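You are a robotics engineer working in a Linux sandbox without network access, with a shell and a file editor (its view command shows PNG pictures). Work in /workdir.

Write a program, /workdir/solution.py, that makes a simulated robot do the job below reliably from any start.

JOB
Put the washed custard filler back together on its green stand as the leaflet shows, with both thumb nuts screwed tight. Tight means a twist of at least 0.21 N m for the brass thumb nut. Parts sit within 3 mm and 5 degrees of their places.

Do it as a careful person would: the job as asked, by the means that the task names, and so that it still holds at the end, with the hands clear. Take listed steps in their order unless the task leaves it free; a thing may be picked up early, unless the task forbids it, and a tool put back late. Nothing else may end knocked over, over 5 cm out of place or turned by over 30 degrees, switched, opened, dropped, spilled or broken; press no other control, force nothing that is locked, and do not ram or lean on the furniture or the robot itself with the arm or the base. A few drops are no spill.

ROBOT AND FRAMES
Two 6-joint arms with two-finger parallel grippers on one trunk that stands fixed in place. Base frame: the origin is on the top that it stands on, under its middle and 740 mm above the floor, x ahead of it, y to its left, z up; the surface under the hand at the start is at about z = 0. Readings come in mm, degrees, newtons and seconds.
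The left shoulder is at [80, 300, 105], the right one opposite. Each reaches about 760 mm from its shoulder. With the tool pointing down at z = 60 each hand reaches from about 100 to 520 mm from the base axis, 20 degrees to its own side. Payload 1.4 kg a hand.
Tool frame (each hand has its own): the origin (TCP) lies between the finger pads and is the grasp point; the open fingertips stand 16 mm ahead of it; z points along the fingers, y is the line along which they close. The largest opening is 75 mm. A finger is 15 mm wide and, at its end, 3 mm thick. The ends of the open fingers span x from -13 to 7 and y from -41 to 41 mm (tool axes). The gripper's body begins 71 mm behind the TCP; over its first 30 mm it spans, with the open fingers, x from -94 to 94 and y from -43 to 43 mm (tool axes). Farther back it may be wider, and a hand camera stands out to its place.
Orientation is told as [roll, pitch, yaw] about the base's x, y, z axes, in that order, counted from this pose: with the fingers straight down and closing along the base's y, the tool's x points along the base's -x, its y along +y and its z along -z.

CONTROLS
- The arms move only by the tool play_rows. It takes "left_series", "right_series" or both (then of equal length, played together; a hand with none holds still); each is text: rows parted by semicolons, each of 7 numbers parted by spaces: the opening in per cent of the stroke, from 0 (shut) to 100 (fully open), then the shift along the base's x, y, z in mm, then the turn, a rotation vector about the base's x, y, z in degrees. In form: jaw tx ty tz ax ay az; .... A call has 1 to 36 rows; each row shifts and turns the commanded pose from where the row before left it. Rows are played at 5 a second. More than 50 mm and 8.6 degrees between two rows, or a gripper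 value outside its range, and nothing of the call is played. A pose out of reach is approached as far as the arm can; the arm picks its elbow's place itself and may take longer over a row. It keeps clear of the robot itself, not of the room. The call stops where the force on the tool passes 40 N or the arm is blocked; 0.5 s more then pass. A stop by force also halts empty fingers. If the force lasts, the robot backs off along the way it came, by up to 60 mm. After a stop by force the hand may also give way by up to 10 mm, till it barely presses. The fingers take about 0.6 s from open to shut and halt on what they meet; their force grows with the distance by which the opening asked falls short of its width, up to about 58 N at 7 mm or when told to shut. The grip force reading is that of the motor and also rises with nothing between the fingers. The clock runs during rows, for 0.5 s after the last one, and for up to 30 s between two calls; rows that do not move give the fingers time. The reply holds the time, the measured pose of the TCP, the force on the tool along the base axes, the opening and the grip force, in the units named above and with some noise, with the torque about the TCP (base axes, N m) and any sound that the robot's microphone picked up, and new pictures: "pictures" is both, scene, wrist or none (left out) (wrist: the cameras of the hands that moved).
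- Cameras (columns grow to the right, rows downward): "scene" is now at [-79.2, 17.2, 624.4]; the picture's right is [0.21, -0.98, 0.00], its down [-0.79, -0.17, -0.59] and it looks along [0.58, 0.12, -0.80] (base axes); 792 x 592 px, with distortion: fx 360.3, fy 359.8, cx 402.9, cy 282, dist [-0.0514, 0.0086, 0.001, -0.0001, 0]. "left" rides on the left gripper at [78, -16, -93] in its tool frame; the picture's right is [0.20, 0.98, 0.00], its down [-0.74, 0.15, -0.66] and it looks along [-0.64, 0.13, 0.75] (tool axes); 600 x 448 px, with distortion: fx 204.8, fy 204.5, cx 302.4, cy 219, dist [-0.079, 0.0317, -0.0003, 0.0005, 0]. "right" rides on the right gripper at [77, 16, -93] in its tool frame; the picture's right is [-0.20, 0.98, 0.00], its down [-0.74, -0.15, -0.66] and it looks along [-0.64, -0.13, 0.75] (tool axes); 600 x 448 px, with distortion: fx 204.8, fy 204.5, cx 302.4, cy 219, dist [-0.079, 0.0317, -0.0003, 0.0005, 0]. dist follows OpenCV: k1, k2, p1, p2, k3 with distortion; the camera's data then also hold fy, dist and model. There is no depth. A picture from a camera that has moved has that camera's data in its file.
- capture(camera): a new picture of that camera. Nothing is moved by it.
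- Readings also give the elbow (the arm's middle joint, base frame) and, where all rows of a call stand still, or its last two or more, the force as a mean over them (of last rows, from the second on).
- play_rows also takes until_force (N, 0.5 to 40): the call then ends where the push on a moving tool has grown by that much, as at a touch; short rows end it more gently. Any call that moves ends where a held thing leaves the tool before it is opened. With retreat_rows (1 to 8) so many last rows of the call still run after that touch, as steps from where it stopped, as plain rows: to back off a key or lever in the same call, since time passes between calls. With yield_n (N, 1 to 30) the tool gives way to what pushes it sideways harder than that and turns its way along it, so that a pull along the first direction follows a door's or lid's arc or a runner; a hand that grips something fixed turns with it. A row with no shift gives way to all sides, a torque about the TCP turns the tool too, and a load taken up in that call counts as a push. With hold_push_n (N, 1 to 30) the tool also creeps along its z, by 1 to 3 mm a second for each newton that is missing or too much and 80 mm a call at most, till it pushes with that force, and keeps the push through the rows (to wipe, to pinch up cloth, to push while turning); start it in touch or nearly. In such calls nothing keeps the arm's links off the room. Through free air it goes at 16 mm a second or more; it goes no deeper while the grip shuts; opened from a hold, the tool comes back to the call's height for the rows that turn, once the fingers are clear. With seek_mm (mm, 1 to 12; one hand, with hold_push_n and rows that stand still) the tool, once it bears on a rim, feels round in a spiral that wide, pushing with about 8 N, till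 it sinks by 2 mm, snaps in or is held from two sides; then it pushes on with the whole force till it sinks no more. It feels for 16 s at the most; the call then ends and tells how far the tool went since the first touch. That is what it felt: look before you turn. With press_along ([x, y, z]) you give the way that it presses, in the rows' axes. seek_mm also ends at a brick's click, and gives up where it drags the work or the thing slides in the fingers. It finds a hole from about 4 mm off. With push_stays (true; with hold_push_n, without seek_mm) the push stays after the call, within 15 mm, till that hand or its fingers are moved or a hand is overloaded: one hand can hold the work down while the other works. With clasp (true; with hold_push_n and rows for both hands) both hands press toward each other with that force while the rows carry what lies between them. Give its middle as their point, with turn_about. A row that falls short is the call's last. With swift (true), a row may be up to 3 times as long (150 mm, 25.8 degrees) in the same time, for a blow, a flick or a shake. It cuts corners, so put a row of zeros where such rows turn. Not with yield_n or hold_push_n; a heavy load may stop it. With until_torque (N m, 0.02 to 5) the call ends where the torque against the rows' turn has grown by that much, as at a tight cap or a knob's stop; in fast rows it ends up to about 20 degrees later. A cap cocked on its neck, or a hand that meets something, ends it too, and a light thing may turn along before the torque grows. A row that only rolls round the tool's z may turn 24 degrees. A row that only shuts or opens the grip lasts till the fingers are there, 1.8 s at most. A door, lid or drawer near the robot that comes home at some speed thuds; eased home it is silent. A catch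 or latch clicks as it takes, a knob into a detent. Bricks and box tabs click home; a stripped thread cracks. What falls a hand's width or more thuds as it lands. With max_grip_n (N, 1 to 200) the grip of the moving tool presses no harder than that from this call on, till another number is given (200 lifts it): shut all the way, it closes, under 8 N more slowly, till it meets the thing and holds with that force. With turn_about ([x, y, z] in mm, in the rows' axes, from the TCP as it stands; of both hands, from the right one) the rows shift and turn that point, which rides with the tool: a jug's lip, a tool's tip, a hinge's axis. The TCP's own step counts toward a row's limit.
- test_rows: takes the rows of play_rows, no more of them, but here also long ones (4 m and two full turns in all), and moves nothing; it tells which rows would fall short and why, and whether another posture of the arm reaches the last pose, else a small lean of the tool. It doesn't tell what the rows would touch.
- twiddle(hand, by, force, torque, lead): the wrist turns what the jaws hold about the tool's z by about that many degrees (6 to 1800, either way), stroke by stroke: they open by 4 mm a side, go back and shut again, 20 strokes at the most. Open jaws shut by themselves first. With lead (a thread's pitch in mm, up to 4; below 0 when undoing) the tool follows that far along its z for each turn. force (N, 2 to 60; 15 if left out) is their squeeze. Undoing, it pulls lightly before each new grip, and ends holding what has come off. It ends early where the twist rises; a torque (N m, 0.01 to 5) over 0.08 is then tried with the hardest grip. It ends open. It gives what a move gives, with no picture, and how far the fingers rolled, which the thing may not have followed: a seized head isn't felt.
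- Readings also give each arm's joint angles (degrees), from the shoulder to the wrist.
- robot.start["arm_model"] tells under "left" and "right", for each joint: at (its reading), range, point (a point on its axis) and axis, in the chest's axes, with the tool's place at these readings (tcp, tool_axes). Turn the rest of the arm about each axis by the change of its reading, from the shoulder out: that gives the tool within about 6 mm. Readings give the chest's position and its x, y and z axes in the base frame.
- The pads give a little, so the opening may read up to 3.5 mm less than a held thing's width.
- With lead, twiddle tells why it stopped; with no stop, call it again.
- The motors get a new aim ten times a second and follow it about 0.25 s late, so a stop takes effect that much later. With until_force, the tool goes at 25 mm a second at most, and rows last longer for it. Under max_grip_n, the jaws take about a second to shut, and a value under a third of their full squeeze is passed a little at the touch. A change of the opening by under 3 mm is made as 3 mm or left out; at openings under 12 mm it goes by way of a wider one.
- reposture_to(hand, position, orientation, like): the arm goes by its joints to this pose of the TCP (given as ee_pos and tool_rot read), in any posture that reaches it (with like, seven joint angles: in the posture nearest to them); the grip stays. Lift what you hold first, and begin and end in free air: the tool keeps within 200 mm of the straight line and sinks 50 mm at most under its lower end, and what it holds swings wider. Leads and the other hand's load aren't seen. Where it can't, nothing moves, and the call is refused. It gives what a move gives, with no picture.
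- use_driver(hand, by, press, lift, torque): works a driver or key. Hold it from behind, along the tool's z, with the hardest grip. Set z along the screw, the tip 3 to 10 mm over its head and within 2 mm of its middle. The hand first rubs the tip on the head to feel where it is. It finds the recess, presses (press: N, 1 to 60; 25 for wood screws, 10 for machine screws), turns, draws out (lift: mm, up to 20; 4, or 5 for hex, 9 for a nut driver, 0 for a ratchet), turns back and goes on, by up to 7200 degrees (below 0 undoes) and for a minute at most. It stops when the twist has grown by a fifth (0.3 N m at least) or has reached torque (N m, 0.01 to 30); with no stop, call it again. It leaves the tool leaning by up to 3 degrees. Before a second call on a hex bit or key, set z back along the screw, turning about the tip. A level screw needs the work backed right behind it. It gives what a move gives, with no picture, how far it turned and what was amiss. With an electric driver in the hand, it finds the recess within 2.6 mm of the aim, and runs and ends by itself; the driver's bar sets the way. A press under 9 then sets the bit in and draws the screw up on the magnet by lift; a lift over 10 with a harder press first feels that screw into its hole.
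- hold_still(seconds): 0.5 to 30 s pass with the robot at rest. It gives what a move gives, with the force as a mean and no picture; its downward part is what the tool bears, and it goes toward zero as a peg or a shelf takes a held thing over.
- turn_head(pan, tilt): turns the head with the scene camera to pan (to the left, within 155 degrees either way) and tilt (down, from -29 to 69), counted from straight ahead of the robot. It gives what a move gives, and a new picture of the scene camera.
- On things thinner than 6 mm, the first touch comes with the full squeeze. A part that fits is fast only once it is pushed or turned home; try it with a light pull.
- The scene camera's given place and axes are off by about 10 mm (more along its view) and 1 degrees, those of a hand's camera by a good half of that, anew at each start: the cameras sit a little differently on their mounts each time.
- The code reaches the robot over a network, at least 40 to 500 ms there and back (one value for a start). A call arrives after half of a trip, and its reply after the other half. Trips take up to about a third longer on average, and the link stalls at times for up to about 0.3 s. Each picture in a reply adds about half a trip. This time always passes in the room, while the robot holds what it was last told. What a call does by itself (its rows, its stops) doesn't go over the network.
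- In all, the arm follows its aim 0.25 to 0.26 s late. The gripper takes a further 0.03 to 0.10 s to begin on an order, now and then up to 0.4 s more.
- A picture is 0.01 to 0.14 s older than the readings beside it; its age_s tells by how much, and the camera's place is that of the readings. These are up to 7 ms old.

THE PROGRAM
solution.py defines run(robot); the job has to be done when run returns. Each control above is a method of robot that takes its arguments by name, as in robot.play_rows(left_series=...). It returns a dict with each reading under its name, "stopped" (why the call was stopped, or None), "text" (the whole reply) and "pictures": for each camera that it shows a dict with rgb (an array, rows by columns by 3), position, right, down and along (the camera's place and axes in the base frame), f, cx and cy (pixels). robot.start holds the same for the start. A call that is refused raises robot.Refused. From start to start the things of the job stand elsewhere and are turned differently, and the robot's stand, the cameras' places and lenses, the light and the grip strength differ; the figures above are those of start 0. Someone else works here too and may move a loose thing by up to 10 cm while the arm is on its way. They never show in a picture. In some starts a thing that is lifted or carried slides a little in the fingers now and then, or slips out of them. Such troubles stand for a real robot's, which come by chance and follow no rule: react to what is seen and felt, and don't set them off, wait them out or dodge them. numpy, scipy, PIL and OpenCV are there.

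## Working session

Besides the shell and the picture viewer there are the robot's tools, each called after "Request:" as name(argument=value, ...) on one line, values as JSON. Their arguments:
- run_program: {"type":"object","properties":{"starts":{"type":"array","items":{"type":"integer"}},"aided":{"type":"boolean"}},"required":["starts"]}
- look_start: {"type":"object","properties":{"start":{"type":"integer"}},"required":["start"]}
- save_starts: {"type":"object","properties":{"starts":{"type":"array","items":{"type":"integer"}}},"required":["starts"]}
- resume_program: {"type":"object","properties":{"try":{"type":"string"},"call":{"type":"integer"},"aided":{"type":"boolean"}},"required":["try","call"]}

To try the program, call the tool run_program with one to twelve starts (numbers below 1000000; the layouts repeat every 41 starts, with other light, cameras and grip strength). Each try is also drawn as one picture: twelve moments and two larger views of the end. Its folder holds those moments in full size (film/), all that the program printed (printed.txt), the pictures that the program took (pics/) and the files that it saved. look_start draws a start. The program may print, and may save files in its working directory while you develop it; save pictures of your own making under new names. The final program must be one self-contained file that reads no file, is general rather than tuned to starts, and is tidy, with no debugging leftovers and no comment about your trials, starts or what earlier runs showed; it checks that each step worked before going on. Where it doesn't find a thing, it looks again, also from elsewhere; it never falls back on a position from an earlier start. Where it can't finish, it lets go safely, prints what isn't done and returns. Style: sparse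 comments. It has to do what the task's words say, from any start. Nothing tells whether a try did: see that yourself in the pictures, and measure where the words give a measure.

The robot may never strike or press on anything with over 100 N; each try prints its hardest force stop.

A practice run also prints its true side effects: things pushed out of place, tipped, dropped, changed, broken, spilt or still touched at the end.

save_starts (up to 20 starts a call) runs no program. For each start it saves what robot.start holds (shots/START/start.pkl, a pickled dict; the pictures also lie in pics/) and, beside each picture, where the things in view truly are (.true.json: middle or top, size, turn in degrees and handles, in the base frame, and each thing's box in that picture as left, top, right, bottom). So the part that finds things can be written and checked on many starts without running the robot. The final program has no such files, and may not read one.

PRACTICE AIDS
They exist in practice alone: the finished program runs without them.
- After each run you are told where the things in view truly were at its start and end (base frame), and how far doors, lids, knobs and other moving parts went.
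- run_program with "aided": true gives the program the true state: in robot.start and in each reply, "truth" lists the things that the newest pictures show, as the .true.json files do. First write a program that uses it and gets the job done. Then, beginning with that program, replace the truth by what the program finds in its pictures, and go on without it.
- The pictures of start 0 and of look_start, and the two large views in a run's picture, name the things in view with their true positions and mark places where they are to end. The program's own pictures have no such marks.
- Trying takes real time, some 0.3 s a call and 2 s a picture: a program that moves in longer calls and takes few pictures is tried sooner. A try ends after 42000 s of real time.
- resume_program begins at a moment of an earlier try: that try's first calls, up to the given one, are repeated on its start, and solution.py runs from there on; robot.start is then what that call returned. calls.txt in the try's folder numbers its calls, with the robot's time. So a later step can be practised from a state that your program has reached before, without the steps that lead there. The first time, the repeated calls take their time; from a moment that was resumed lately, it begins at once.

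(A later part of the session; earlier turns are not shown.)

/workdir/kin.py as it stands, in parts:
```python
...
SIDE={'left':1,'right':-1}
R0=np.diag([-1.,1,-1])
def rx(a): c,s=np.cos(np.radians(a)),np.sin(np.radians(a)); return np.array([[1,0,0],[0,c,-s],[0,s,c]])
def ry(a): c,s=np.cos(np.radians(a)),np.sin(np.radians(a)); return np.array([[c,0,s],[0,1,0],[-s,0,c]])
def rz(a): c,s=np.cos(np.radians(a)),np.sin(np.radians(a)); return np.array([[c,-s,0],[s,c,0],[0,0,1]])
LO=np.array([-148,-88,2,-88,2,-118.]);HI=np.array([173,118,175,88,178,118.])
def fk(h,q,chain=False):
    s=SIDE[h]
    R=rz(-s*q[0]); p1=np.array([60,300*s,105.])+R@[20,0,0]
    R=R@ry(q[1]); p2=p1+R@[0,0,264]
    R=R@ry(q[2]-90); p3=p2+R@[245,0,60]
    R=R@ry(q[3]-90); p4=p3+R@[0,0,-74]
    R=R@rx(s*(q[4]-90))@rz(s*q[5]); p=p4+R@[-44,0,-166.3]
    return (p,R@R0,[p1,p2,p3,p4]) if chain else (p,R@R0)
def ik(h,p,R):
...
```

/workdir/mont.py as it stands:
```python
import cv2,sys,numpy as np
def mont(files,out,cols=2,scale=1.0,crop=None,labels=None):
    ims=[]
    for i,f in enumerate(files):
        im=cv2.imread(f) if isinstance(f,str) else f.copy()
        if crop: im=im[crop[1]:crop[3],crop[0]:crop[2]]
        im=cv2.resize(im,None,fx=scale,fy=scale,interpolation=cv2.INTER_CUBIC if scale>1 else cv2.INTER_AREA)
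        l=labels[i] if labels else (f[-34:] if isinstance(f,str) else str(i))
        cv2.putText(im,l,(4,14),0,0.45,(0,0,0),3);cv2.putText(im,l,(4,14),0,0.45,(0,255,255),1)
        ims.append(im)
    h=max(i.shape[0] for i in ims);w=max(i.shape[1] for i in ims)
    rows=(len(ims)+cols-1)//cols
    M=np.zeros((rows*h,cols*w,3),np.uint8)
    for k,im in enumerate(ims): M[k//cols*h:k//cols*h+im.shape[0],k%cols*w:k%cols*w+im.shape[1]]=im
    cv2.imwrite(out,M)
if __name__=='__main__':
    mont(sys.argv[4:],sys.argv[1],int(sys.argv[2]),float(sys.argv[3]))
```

View /workdir/runs/005_start0/film.png

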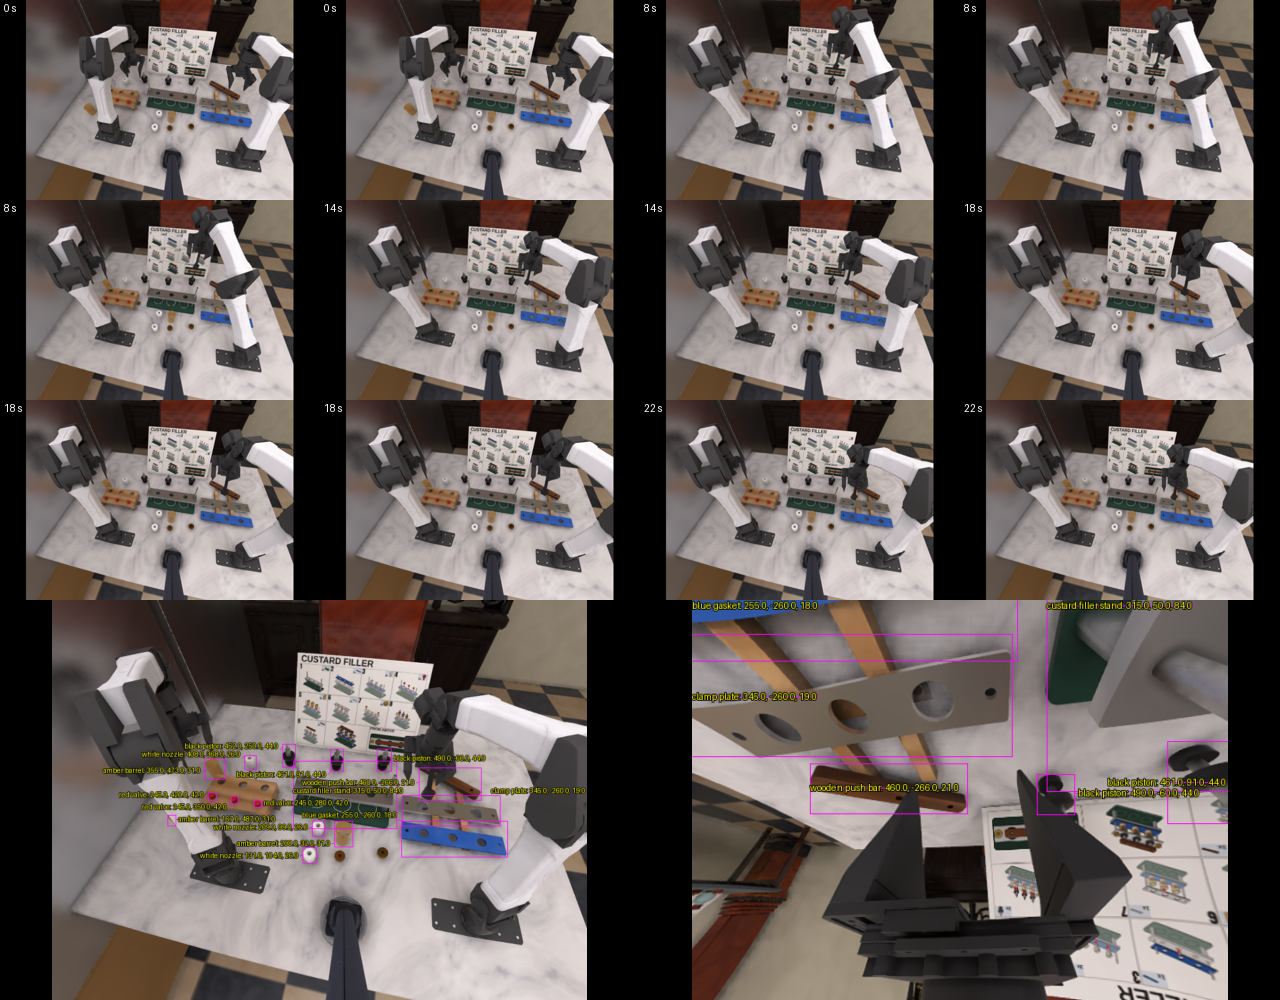

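```bash
cd /workdir; ls runs/005_start0/film; python3 -c "
import cv2,glob
print([cv2.imread(f).shape for f in sorted(glob.glob('runs/005_start0/film/*.png'))][:14])"
```

```text
00_0s.png
01_0s.png
02_8s.png
03_8s.png
04_8s.png
05_14s.png
06_14s.png
07_18s.png
08_18s.png
09_18s.png
10_22s.png
11_22s.png
[(400, 640, 3), (400, 640, 3), (400, 640, 3), (400, 640, 3), (400, 640, 3), (400, 640, 3), (400, 640, 3), (400, 640, 3), (400, 640, 3), (400, 640, 3), (400, 640, 3), (400, 640, 3)]
```

```bash
cd /workdir; cat > base.py <<'E'
import numpy as np, pickle, time, os, sys
from kin import *
np.set_printoptions(precision=1,suppress=True,linewidth=170)
def rpy2R(r): return Rot.from_euler('xyz',r,degrees=True).as_matrix()@R0
def R2rpy(R): return Rot.from_matrix(R@R0).as_euler('xyz',degrees=True)
def ori(yaw,tilt,roll=0): return rz(yaw)@ry(-tilt)@rx(roll)@R0
def az(h,p): return np.degrees(np.arctan2(p[1]-300*SIDE[h],p[0]-60))
def ok(q): return q is not None and (q>LO+3).all() and (q<HI-3.5).all() and q[2]>22
class Bot:
    def __init__(s,robot):
        s.r=robot; s.last=robot.start; s.log=[]
        s.cmd={h:s.pose(h) for h in('left','right')}
        s.jaw={'left':100,'right':100}
    def pose(s,h): return np.array(s.last[h+'_ee_pos']),rpy2R(s.last[h+'_tool_rot'])
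    def q(s,h): return np.delete(s.last[h+'_joint angles'],2)
    def play(s,h,poses,still=2,pictures='none',quiet=False,**kw):
        rows=[]
        for p,R in poses:
            p0,Ra=s.cmd[h]; rows.append(np.r_[s.jaw[h],p-p0,Rot.from_matrix(R@Ra.T).as_rotvec(degrees=True)]); s.cmd[h]=(np.array(p,float),R)
        rows+=[np.r_[s.jaw[h],np.zeros(6)]]*still
        rows=[' '.join('%.3f'%x for x in r) for r in rows]
        while rows:
            a,rows=rows[:36],rows[36:]
            s.last=s.r.play_rows(**{h+'_series':';'.join(a)},pictures=pictures if not rows else 'none',**kw)
            s.last['cmd']=dict(s.cmd); s.log.append(s.last)
        if not quiet: s.show(h)
    def joint(s,h,p,R,**kw):
        q1=ik(h,np.array(p,float),R)
        if not ok(q1): print('UNREACHABLE',h,p,q1); return False
        s.toq(h,q1,**kw); return True
    def toq(s,h,q1,**kw):
        q0=ik(h,*s.cmd[h]); q1=np.array(q1,float)
        for n in range(1,200):
            P=[fk(h,q0+(q1-q0)*k/n) for k in range(n+1)]
            if all(np.linalg.norm(a[0]-b[0])<35 and Rot.from_matrix(a[1]@b[1].T).magnitude()<0.12 for a,b in zip(P,P[1:])): break
        s.play(h,P[1:],**kw)
    def line(s,h,p,R=None,step=20,**kw):
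        p0,Ra=s.cmd[h]; R=Ra if R is None else R; p=np.array(p,float); rv=Rot.from_matrix(R@Ra.T).as_rotvec()
        n=int(max(1,np.ceil(np.linalg.norm(p-p0)/step),np.ceil(np.linalg.norm(rv)/0.1)))
        s.play(h,[(p0+(p-p0)*k/n,Rot.from_rotvec(rv*k/n).as_matrix()@Ra) for k in range(1,n+1)],**kw)
    def show(s,h):
        L=s.last; qc=ik(h,*s.cmd[h]); p,R=s.pose(h)
        print('%.1f'%L['time_s'],h[0],'cmd',s.cmd[h][0],'dp',p-s.cmd[h][0],'dq',s.q(h)-qc if qc is not None else None,'F',L[h+'_ft_force'],'op',L[h+'_opening'],L['stopped'] or '',[v[:90] for k,v in L.items() if 'reach' in k] or '')
    def save(s):
        for l in s.log: l.pop('text',None)
        pickle.dump(s.log,open('log.pkl','wb'))
E
cat > solution.py <<'E'
import sys; sys.path.insert(0,'/workdir')
from base import *
def run(robot):
    b=Bot(robot)
    for k in range(3): b.play('right',[],still=2)
    b.joint('left',[380,300,250],ori(0,30)); b.joint('right',[380,-300,250],ori(0,30))
    b.joint('right',[400,-300,300],ori(0,40))
    for k in range(2): b.play('right',[],still=2)
    print('steps x')
    for k in range(8): b.line('right',b.cmd['right'][0]+[2,0,0])
    for k in range(8): b.line('right',b.cmd['right'][0]+[-2,0,0])
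    print('steps y')
    for k in range(6): b.line('right',b.cmd['right'][0]+[0,2,0])
    for k in range(6): b.line('right',b.cmd['right'][0]+[0,-2,0])
    print('steps z')
    for k in range(6): b.line('right',b.cmd['right'][0]+[0,0,-2])
    for k in range(8): b.line('right',b.cmd['right'][0]+[0,0,2])
    print('leaflet')
    for y,z in[(190,300),(190,220),(100,200),(100,290)]:
        b.joint('left',[555,y,z],ori(-8,48),pictures='wrist')
    b.joint('left',[350,330,300],ori(0,40))
    for y,z in[(-60,290),(-60,200),(10,200),(10,280)]:
        b.joint('right',[555,y,z],ori(8,48),pictures='wrist')
    b.joint('right',[400,-200,330],ori(20,50))
    print('gripper')
    b.joint('right',[300,-60,400],ori(75,55))
    b.joint('left',[290,90,290],ori(-20,35),pictures='both')
    r=robot.capture(camera='right')
    b.jaw['left']=0
    b.joint('left',[290,90,290],ori(-20,35),still=4)
    r=robot.capture(camera='right');robot.capture(camera='left')
    b.joint('left',[290,90,330],ori(-70,45),still=4,pictures='both')
    r=robot.capture(camera='right')
    b.save()
E
```

```text
(no output)
```

Request:
run_program(starts=[0])

```text
start 0: the program ran to its end; ended at 94 s after 62 calls; force stops 0; side effects: none; picture: runs/006_start0/film.png
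truly, at the start (base frame, mm): custard filler stand middle [315.0, 50.0, 84.0], turned -90.0 degrees; white nozzle middle [408.0, 368.0, 26.0], turned 17.0 degrees; white nozzle middle [209.0, 99.0, 26.0], turned -172.0 degrees; white nozzle middle [131.0, 104.0, 26.0], turned -152.0 degrees; blue gasket middle [255.0, -260.0, 18.0], turned -90.0 degrees; red valve middle [245.0, 420.0, 42.0], turned -90.0 degrees; red valve middle [245.0, 350.0, 42.0], turned -90.0 degrees; red valve middle [245.0, 280.0, 42.0], turned -90.0 degrees; amber barrel middle [355.0, 473.0, 31.0], turned 30.0 degrees; amber barrel middle [208.0, 32.0, 31.0], turned 175.0 degrees; amber barrel middle [167.0, 487.0, 31.0], turned -76.0 degrees; clamp plate middle [345.0, -260.0, 19.0], turned -90.0 degrees; wooden push bar middle [460.0, -266.0, 21.0], turned 52.0 degrees; black piston middle [490.0, -60.0, 44.0], turned -4.0 degrees; black piston middle [452.0, 250.0, 44.0], turned -57.0 degrees; black piston middle [461.0, 91.0, 44.0], turned 20.0 degrees
truly, at the end (base frame, mm): custard filler stand middle [315.0, 50.0, 84.0], turned -90.0 degrees; white nozzle middle [408.0, 368.0, 26.0], turned 17.0 degrees; white nozzle middle [209.0, 99.0, 26.0], turned -172.0 degrees; white nozzle middle [131.0, 104.0, 26.0], turned -152.0 degrees; blue gasket middle [255.0, -260.0, 18.0], turned -90.0 degrees; red valve middle [245.0, 420.0, 42.0], turned -90.0 degrees; red valve middle [245.0, 350.0, 42.0], turned -90.0 degrees; red valve middle [245.0, 280.0, 42.0], turned -90.0 degrees; amber barrel middle [355.0, 473.0, 31.0], turned 30.0 degrees; amber barrel middle [208.0, 32.0, 31.0], turned 175.0 degrees; clamp plate middle [345.0, -260.0, 19.0], turned -90.0 degrees; wooden push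 bar middle [460.0, -266.0, 21.0], turned 52.0 degrees; black piston middle [490.0, -60.0, 44.0], turned -4.0 degrees; black piston middle [452.0, 250.0, 44.0], turned -57.0 degrees; black piston middle [461.0, 91.0, 44.0], turned 20.0 degrees; brass thumb nut middle [181.0, -77.0, 9.0], turned 34.0 degrees
.9] F [1.2, 0.2, 2.5] op 75.0  
55.6 r cmd [ 400. -300.  292.] dp [ 1.7  1.  -3.2] dq [ 0.4  1.1 -0.8  0.8  0.7  0.9] F [1.5, 0.5, 3.5] op 75.0  
57.0 r cmd [ 400. -300.  290.] dp [ 1.7  1.  -3.2] dq [ 0.4  1.  -0.6  0.6  0.7  0.9] F [2.4, 1.4, 1.9] op 75.0  
58.3 r cmd [ 400. -300.  288.] dp [ 1.6  0.8 -3.7] dq [ 0.4  1.  -0.6  0.6  0.7  0.9] F [2.6, 0.9, 3.4] op 75.0  
59.7 r cmd [ 400. -300.  290.] dp [ 1.6  0.8 -5.7] dq [0.3 0.8 0.2 0.1 0.6 0.9] F [1.0, 1.0, 0.4] op 75.0  
61.0 r cmd [ 400. -300.  292.] dp [ 1.6  0.7 -7.7] dq [ 0.3  0.5  1.  -0.4  0.6  0.9] F [0.5, 1.4, -1.1] op 75.0  
62.4 r cmd [ 400. -300.  294.] dp [ 2.3  0.8 -6.7] dq [ 0.3  0.2  1.2 -0.8  0.6  0.9] F [-0.6, 1.2, -2.5] op 75.0  
63.8 r cmd [ 400. -300.  296.] dp [ 2.   0.7 -3.6] dq [ 0.3  0.1  1.  -0.8  0.6  0.9] F [0.0, 0.7, -2.1] op 75.0  
65.2 r cmd [ 400. -300.  298.] dp [ 1.2  0.7 -4.6] dq [ 0.3 -0.2  1.5 -1.1  0.6  0.9] F [-1.5, 1.7, -3.0] op 75.0  
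66.5 r cmd [ 400. -300.  300.] dp [ 0.2  0.8 -2.5] dq [ 0.3 -0.5  1.3 -0.9  0.6  0.9] F [-2.2, 0.5, -2.8] op 75.0  
67.9 r cmd [ 400. -300.  302.] dp [-0.5  0.7 -0.2] dq [ 0.3 -0.8  1.2 -1.1  0.6  0.8] F [-2.3, 1.5, -1.7] op 75.0  
69.3 r cmd [ 400. -300.  304.] dp [-0.5  0.8  0.3] dq [ 0.3 -0.8  1.  -0.9  0.6  0.8] F [-2.9, 1.1, -2.7] op 75.0  
leaflet
UNREACHABLE left [555, 190, 300] [13.6 37.7 20.6 73.8 94.1  3.7]
71.9 l cmd [555. 190. 220.] dp [-7.3  2.5 -4. ] dq [-0.3 -0.9  1.5  0.6 -0.6 -0.6] F [-3.8, -0.1, -1.8] op 75.0  
73.8 l cmd [555. 100. 200.] dp [-7.7  1.1 -0.6] dq [ 0.1 -1.4  1.6  0.4 -0.7 -0.6] F [-4.1, 1.9, -2.8] op 75.0  
UNREACHABLE left [555, 100, 290] None
77.5 l cmd [350. 330. 300.] dp [ 6.1 -2.3  1.8] dq [ 1.3  0.4 -0.2 -1.2  1.5  1.2] F [1.4, -1.0, 1.7] op 75.0  
UNREACHABLE right [555, -60, 290] None
80.7 r cmd [555. -60. 200.] dp [-7.   1.3  3. ] dq [ 0.3 -0.5 -0.5  1.9 -0.6 -0.2] F [-1.6, -2.0, -1.1] op 75.0  
UNREACHABLE right [555, 10, 200] None
UNREACHABLE right [555, 10, 280] None
83.6 r cmd [ 400. -200.  330.] dp [4.7 2.5 4.4] dq [ 0.4  0.3 -0.4 -1.2  0.6  0.9] F [1.5, 1.3, 1.6] op 75.0  
gripper
UNREACHABLE right [300, -60, 400] [ 32.2  10.8  33.   89.8  56.1 -28. ]
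86.3 l cmd [290.  90. 290.] dp [-3.5 -0.1 -2.9] dq [ 0.3 -1.3  2.1 -1.2 -0.5 -0.3] F [-1.3, 1.7, -2.9] op 75.0  
89.1 l cmd [290.  90. 290.] dp [-3.4  0.3 -2.5] dq [ 0.3 -1.1  1.8 -0.9 -0.4 -0.2] F [-1.6, 1.5, -3.4] op 0.0  
93.1 l cmd [290.  90. 330.] dp [ 4.  -2.1 -6.1] dq [ 0.4  0.7  0.7 -0.7  1.1  0.4] F [-1.6, -0.3, -1.2] op 0.0
```

```bash
cd /workdir; head -38 runs/006_start0/printed.txt | cut -c1-130; ls runs/006_start0/pics | grep png | tr '\n' ' '
```

```text
1.1 r cmd [ 397.3 -294.3  120.8] dp [0.1 0.4 0. ] dq [ 0.   0.1 -0.1 -0.  -0.1  0. ] F [-0.5, -0.2, 0.6] op 75.0  
2.2 r cmd [ 397.3 -294.3  120.8] dp [0.1 0.4 0. ] dq [ 0.   0.1 -0.1 -0.  -0.1  0. ] F [-0.2, -0.6, 0.9] op 75.0  
3.4 r cmd [ 397.3 -294.3  120.8] dp [0.1 0.4 0. ] dq [ 0.   0.1 -0.1 -0.  -0.1  0. ] F [-0.6, 0.3, -0.5] op 75.0  
5.6 l cmd [380. 300. 250.] dp [-2.1 -4.3  1.7] dq [ 0.5  0.  -0.6  0.8 -0.3  0.7] F [0.6, -0.6, 1.6] op 75.0  
7.8 r cmd [ 380. -300.  250.] dp [-1.5  3.2 -2.1] dq [ 0.2  0.1  0.2  0.4 -0.6  0.7] F [2.3, -0.1, 2.0] op 75.0  
9.4 r cmd [ 400. -300.  300.] dp [ -1.9   2.  -10.4] dq [ 0.   0.3  1.5  0.2 -0.4  0.8] F [-0.8, -0.4, -2.2] op 75.0  
10.6 r cmd [ 400. -300.  300.] dp [ -1.9   2.  -10.4] dq [ 0.   0.3  1.5  0.2 -0.4  0.8] F [-0.2, 0.0, -1.9] op 75.0  
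11.8 r cmd [ 400. -300.  300.] dp [ -1.9   2.  -10.4] dq [ 0.   0.3  1.5  0.2 -0.4  0.8] F [-0.5, -0.8, -2.1] op 75.0  
steps x
13.1 r cmd [ 402. -300.  300.] dp [-3.   1.8 -7.5] dq [ 0.  -0.1  1.4  0.2 -0.4  0.8] F [-1.5, 0.5, -2.9] op 75.0  
14.5 r cmd [ 404. -300.  300.] dp [-4.2  2.1 -4.8] dq [ 0.1 -0.6  1.4  0.1 -0.4  0.8] F [-1.9, 0.4, -2.1] op 75.0  
15.9 r cmd [ 406. -300.  300.] dp [-5.5  2.4 -3.2] dq [ 0.1 -1.   1.5  0.1 -0.4  0.8] F [-2.9, -0.8, -2.8] op 75.0  
17.3 r cmd [ 408. -300.  300.] dp [-4.6  2.  -2.2] dq [ 0.  -0.8  1.2  0.1 -0.4  0.8] F [-2.5, 0.4, -3.5] op 75.0  
18.7 r cmd [ 410. -300.  300.] dp [-5.1  2.2 -2.3] dq [ 0.1 -1.   1.3  0.  -0.4  0.9] F [-2.5, 0.3, -2.7] op 75.0  
20.0 r cmd [ 412. -300.  300.] dp [-5.2  2.2 -2.2] dq [ 0.1 -1.   1.4  0.  -0.4  0.8] F [-2.8, -0.2, -3.9] op 75.0  
21.4 r cmd [ 414. -300.  300.] dp [-5.2  2.6 -2.8] dq [ 0.1 -1.   1.5  0.  -0.4  0.8] F [-2.7, 0.4, -3.4] op 75.0  
22.8 r cmd [ 416. -300.  300.] dp [-5.6  2.1 -2.9] dq [ 0.1 -1.1  1.7 -0.1 -0.4  0.8] F [-3.3, -0.1, -2.8] op 75.0  
24.1 r cmd [ 414. -300.  300.] dp [-3.6  2.1 -2.8] dq [ 0.1 -0.6  1.2 -0.1 -0.4  0.8] F [-2.0, 0.8, -3.4] op 75.0  
25.5 r cmd [ 412. -300.  300.] dp [-1.7  1.7 -2.6] dq [ 0.  -0.2  0.7  0.  -0.4  0.8] F [-1.0, 0.4, -1.0] op 75.0  
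26.8 r cmd [ 410. -300.  300.] dp [ 0.2  1.9 -2.4] dq [ 0.   0.1  0.2  0.  -0.4  0.8] F [0.3, 0.3, 0.7] op 75.0  
28.2 r cmd [ 408. -300.  300.] dp [ 2.2  1.6 -2.2] dq [ 0.   0.6 -0.2  0.  -0.4  0.8] F [1.5, 0.3, 1.1] op 75.0  
29.5 r cmd [ 406. -300.  300.] dp [ 4.1  1.4 -2.1] dq [ 0.   1.  -0.7  0.1 -0.4  0.7] F [1.4, 0.9, 1.8] op 75.0  
30.9 r cmd [ 404. -300.  300.] dp [ 3.7  1.6 -2.5] dq [ 0.   1.  -0.6  0.1 -0.4  0.7] F [2.2, -0.3, 3.2] op 75.0  
32.3 r cmd [ 402. -300.  300.] dp [ 4.9  1.8 -1.6] dq [ 0.   1.3 -1.   0.1 -0.4  0.7] F [1.9, 0.0, 2.9] op 75.0  
33.6 r cmd [ 400. -300.  300.] dp [ 3.9  1.6 -2.6] dq [ 0.   1.1 -0.7  0.2 -0.4  0.7] F [2.4, 0.8, 2.8] op 75.0  
steps y
35.0 r cmd [ 400. -298.  300.] dp [ 3.7  0.7 -2.9] dq [-0.2  1.1 -0.6  0.2 -0.7  0.4] F [2.3, -0.1, 2.9] op 75.0  
36.4 r cmd [ 400. -296.  300.] dp [ 3.6 -0.9 -2.9] dq [-0.6  1.1 -0.6  0.2 -0.8  0.1] F [2.7, -1.9, 2.8] op 75.0  
37.8 r cmd [ 400. -294.  300.] dp [ 3.8 -0.5 -3. ] dq [-0.4  1.1 -0.6  0.2 -0.7 -0.1] F [1.8, 0.2, 2.6] op 75.0  
39.1 r cmd [ 400. -292.  300.] dp [ 3.8 -0.7 -2.9] dq [-0.4  1.1 -0.5  0.2 -0.7 -0.4] F [2.7, 0.1, 3.0] op 75.0  
40.6 r cmd [ 400. -290.  300.] dp [ 3.4 -0.5 -2.9] dq [-0.4  1.  -0.5  0.2 -0.7 -0.4] F [1.4, -0.5, 1.1] op 75.0  
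41.9 r cmd [ 400. -288.  300.] dp [ 3.4 -0.4 -2.7] dq [-0.4  1.  -0.5  0.2 -0.7 -0.4] F [1.2, -0.9, 1.8] op 75.0  
43.3 r cmd [ 400. -290.  300.] dp [ 3.4  0.7 -2.8] dq [-0.   1.  -0.5  0.2 -0.5 -0.1] F [1.5, 0.1, 2.7] op 75.0  
44.7 r cmd [ 400. -292.  300.] dp [ 3.7  1.7 -2.8] dq [ 0.2  1.1 -0.5  0.2 -0.2  0.2] F [2.2, 0.3, 1.6] op 75.0  
46.0 r cmd [ 400. -294.  300.] dp [ 3.5  2.3 -2.7] dq [ 0.3  1.1 -0.6  0.2 -0.   0.4] F [1.3, 0.1, 3.5] op 75.0  
47.4 r cmd [ 400. -296.  300.] dp [ 3.1  1.3 -3.4] dq [ 0.2  1.  -0.4  0.2  0.2  0.7] F [2.1, 0.7, 2.1] op 75.0  
48.8 r cmd [ 400. -298.  300.] dp [ 3.1  0.7 -3.5] dq [ 0.3  1.  -0.4  0.2  0.4  0.8] F [2.7, 2.0, 2.7] op 75.0  
50.2 r cmd [ 400. -300.  300.] dp [ 3.   0.7 -3.7] dq [ 0.3  1.  -0.4  0.2  0.6  0.9] F [1.6, 0.4, 1.5] op 75.0  
000_left.png 000_right.png 000_scene.png 063_left.png 065_left.png 068_right.png 071_left.png 071_scene.png 072_right.png 074_right.png 075_left.png 076_left.png 076_scene.png 077_right.png 
```

```bash
cd /workdir; python3 - <<'E'
import cv2
from mont import mont
P='runs/006_start0/pics/'
ims=[cv2.rotate(cv2.imread(P+f'{n}.png'),cv2.ROTATE_180)[100:] for n in ['063_left','065_left','068_right']]
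mont(ims,'/tmp/a.png',1,2.2)
ims=[cv2.rotate(cv2.imread(P+f'{n}.png'),cv2.ROTATE_180) for n in ['072_right','074_right','077_right','075_left']]+[cv2.imread(P+f'{n}.png')[:448,100:700] for n in ['071_scene','076_scene']]
mont(ims,'/tmp/b.png',3,1)
E
```

```text
(no output)
```

View /tmp/a.png

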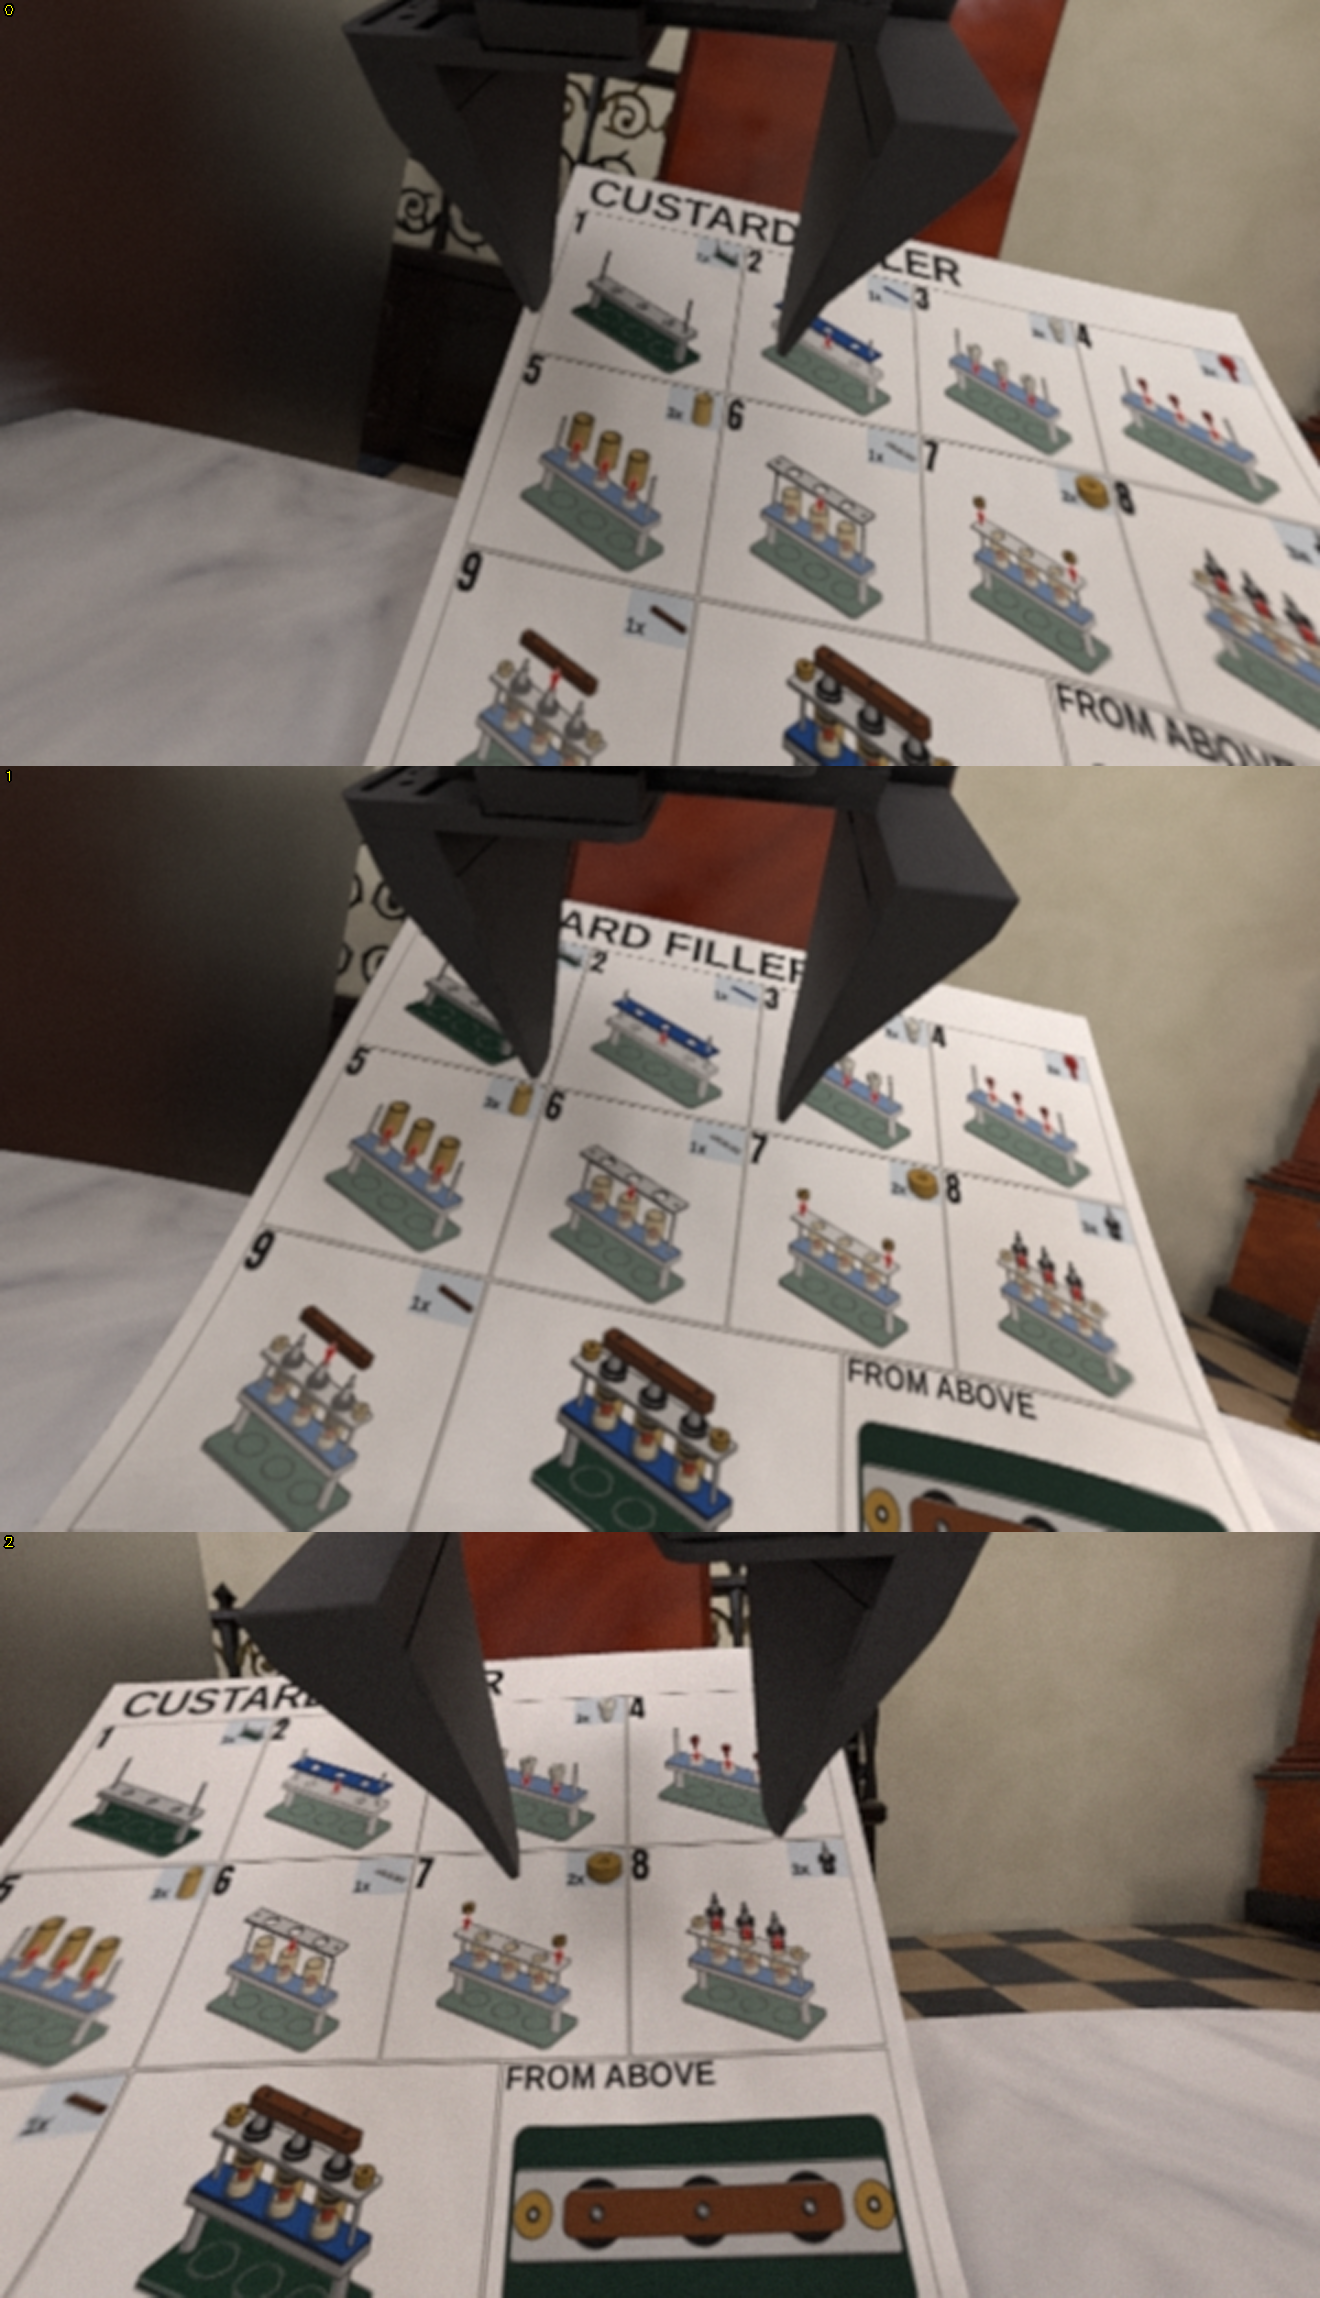

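View /tmp/b.png

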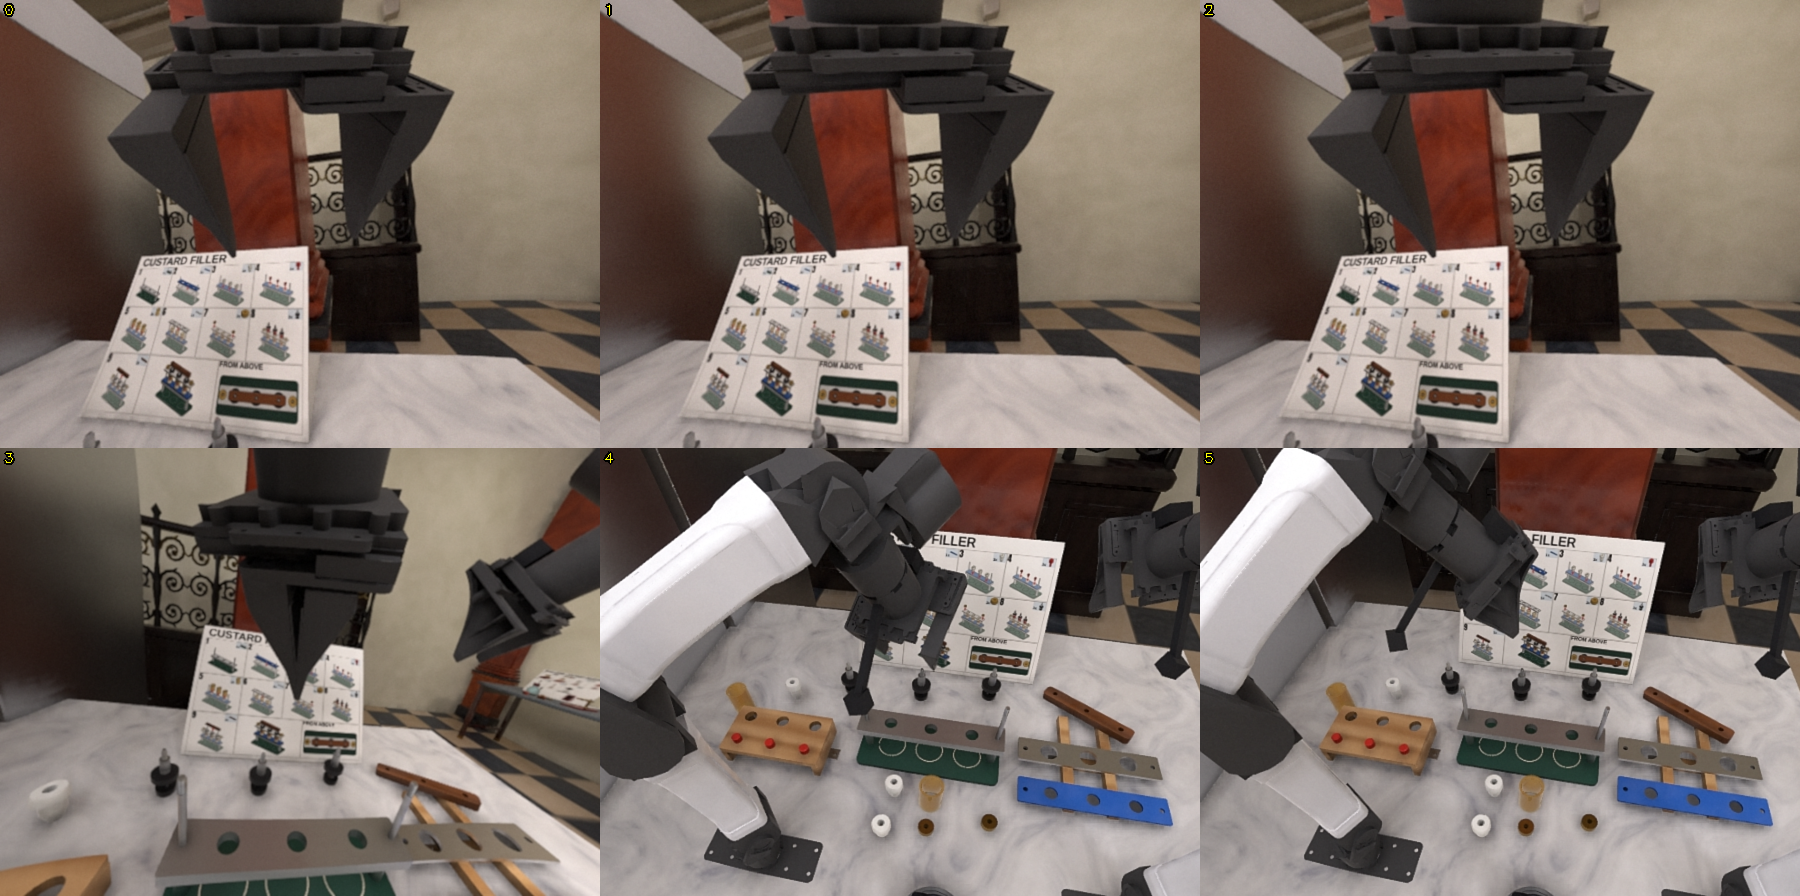

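```bash
cd /workdir; cat > solution.py <<'E'
import sys; sys.path.insert(0,'/workdir')
from base import *
CAM={'left':np.array([78,-16,-93.]),'right':np.array([77,16,-93.])}
def run(robot):
    b=Bot(robot); rng=np.random.default_rng(1)
    S=np.array([t['centre'] for t in robot.start['truth'] if 'stand' in t['name']][0])
    park={'left':([250,480,260],ori(40,30)),'right':([250,-480,260],ori(-40,30))}
    for h in park: b.joint(h,*park[h],quiet=True)
    for h in park:
        p=np.array([330,SIDE[h]*200,290]); b.joint(h,p,ori(az(h,p),35),quiet=True)
        n=0
        while n<22:
            p=np.r_[S[:2]+rng.uniform([-80,-130],[150,130]),rng.uniform(205,270)]
            R=ori(rng.uniform(-70,70),rng.uniform(5,35),rng.uniform(-20,20))
            c=p+R@CAM[h]; q=ik(h,p,R)
            if not ok(q) or c[2]<215: continue
            al=R@[-.64,.13*SIDE[h],.75]; dn=R@[-.74,.15*SIDE[h],-.66]; ri=np.cross(dn,al)
            good=True
            for dy in(-130,130):
                v=S+[0,dy,0]-c
                if v@al<40 or not -1.0<v@dn/(v@al)<0.0 or abs(v@ri/(v@al))>1.35: good=False
            if not good: continue
            b.line(h,b.cmd[h][0],still=0,quiet=True) if 0 else None
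            q0=ik(h,*b.cmd[h])
            if min(min(fk(h,q0+(q-q0)*k/8)[0][2],(lambda P:(P[0]+P[1]@CAM[h])[2])(fk(h,q0+(q-q0)*k/8))) for k in range(9))<203: continue
            b.joint(h,p,R,pictures='wrist',quiet=True); n+=1
        p=np.array([330,SIDE[h]*200,290]); b.joint(h,p,ori(az(h,p),35),quiet=True)
        b.joint(h,*park[h],quiet=True,pictures='scene')
    b.save()
E
```

```text
(no output)
```

Request:
run_program(starts=[0], aided=true)

```text
start 0: the program ran to its end; ended at 121 s after 52 calls; force stops 0; side effects: none; picture: runs/007_start0/film.png
truly, at the start (base frame, mm): custard filler stand middle [315.0, 50.0, 84.0], turned -90.0 degrees; white nozzle middle [408.0, 368.0, 26.0], turned 17.0 degrees; white nozzle middle [209.0, 99.0, 26.0], turned -172.0 degrees; white nozzle middle [131.0, 104.0, 26.0], turned -152.0 degrees; blue gasket middle [255.0, -260.0, 18.0], turned -90.0 degrees; red valve middle [245.0, 420.0, 42.0], turned -90.0 degrees; red valve middle [245.0, 350.0, 42.0], turned -90.0 degrees; red valve middle [245.0, 280.0, 42.0], turned -90.0 degrees; amber barrel middle [355.0, 473.0, 31.0], turned 30.0 degrees; amber barrel middle [208.0, 32.0, 31.0], turned 175.0 degrees; amber barrel middle [167.0, 487.0, 31.0], turned -76.0 degrees; clamp plate middle [345.0, -260.0, 19.0], turned -90.0 degrees; wooden push bar middle [460.0, -266.0, 21.0], turned 52.0 degrees; black piston middle [490.0, -60.0, 44.0], turned -4.0 degrees; black piston middle [452.0, 250.0, 44.0], turned -57.0 degrees; black piston middle [461.0, 91.0, 44.0], turned 20.0 degrees
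truly, at the end (base frame, mm): custard filler stand middle [315.0, 50.0, 84.0], turned -90.0 degrees; white nozzle middle [408.0, 368.0, 26.0], turned 17.0 degrees; white nozzle middle [209.0, 99.0, 26.0], turned -172.0 degrees; white nozzle middle [131.0, 104.0, 26.0], turned -152.0 degrees; blue gasket middle [255.0, -260.0, 18.0], turned -90.0 degrees; red valve middle [245.0, 420.0, 42.0], turned -90.0 degrees; red valve middle [245.0, 350.0, 42.0], turned -90.0 degrees; red valve middle [245.0, 280.0, 42.0], turned -90.0 degrees; amber barrel middle [355.0, 473.0, 31.0], turned 30.0 degrees; amber barrel middle [208.0, 32.0, 31.0], turned 175.0 degrees; clamp plate middle [345.0, -260.0, 19.0], turned -90.0 degrees; wooden push bar middle [460.0, -266.0, 21.0], turned 52.0 degrees; black piston middle [490.0, -60.0, 44.0], turned -4.0 degrees; black piston middle [452.0, 250.0, 44.0], turned -57.0 degrees; black piston middle [461.0, 91.0, 44.0], turned 20.0 degrees; brass thumb nut middle [181.0, -77.0, 9.0], turned 34.0 degrees
```

```bash
cd /workdir; cat > vis.py <<'E'
import numpy as np, cv2
from scipy.spatial.transform import Rotation as Rot
class View:
    def __init__(s,pic):
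        s.rgb=np.asarray(pic['rgb']); s.p=np.array(pic['position'],float)
        s.R=Rot.from_matrix(np.array([pic['right'],pic['down'],pic['along']]).T).as_matrix()
        s.K=np.array([pic['f'],pic.get('fy',pic['f']),pic['cx'],pic['cy']]); s.d=np.array(pic.get('dist',[0]*5),float)
    def px(s,X,pose=None):
        p,R=pose or (s.p,s.R)
        c=(np.asarray(X,float)-p)@R; z=np.maximum(c[...,2],1e-3); x,y=c[...,0]/z,c[...,1]/z
        r=np.minimum(x*x+y*y,5); k1,k2,p1,p2,k3=s.d; g=1+r*(k1+r*(k2+r*k3))
        return np.stack([(x*g+2*p1*x*y+p2*(r+2*x*x))*s.K[0]+s.K[2],(y*g+p1*(r+2*y*y)+2*p2*x*y)*s.K[1]+s.K[3]],-1)
def circ(c,r,n=48):
    a=np.linspace(0,2*np.pi,n); return np.array(c)+r*np.c_[np.cos(a),np.sin(a),0*a]
def seg(a,b,n=20): return np.linspace(a,b,n)
def draw(v,curves,scale=2,pose=None,col=(255,255,0),im=None):
    if im is None: im=cv2.resize(v.rgb[...,::-1],None,fx=scale,fy=scale,interpolation=cv2.INTER_CUBIC)
    for C in curves:
        u=(v.px(C,pose)+.5)*scale-.5
        if np.abs(u).max()<1e4: cv2.polylines(im,[(u*16).astype(np.int32)],False,col,1,cv2.LINE_AA,4)
    return im
E
python3 - <<'E'
import pickle
from vis import *; from mont import mont
L=[l for l in pickle.load(open('runs/007_start0/log.pkl','rb')) if l['pictures']]
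S=np.array([315,50,0.])
def rect(w,l,z): return [seg(S+[a*w,b*l,z],S+[c*w,d*l,z]) for a,b,c,d in[(1,1,1,-1),(1,-1,-1,-1),(-1,-1,-1,1),(-1,1,1,1)]]
cur=[circ(S+[0,y,80],11) for y in(-70,0,70)]+rect(26,136,80)+rect(55,140,6)+[seg(S+[0,y,80],S+[0,y,168]) for y in(-122,122)]
ims=[]
for l in L[0:44:5]:
    v=View(list(l['pictures'].values())[0]); ims.append(draw(v,cur,1)[:330])
mont(ims,'/tmp/a.png',3,1)
E
```

```text
(no output)
```

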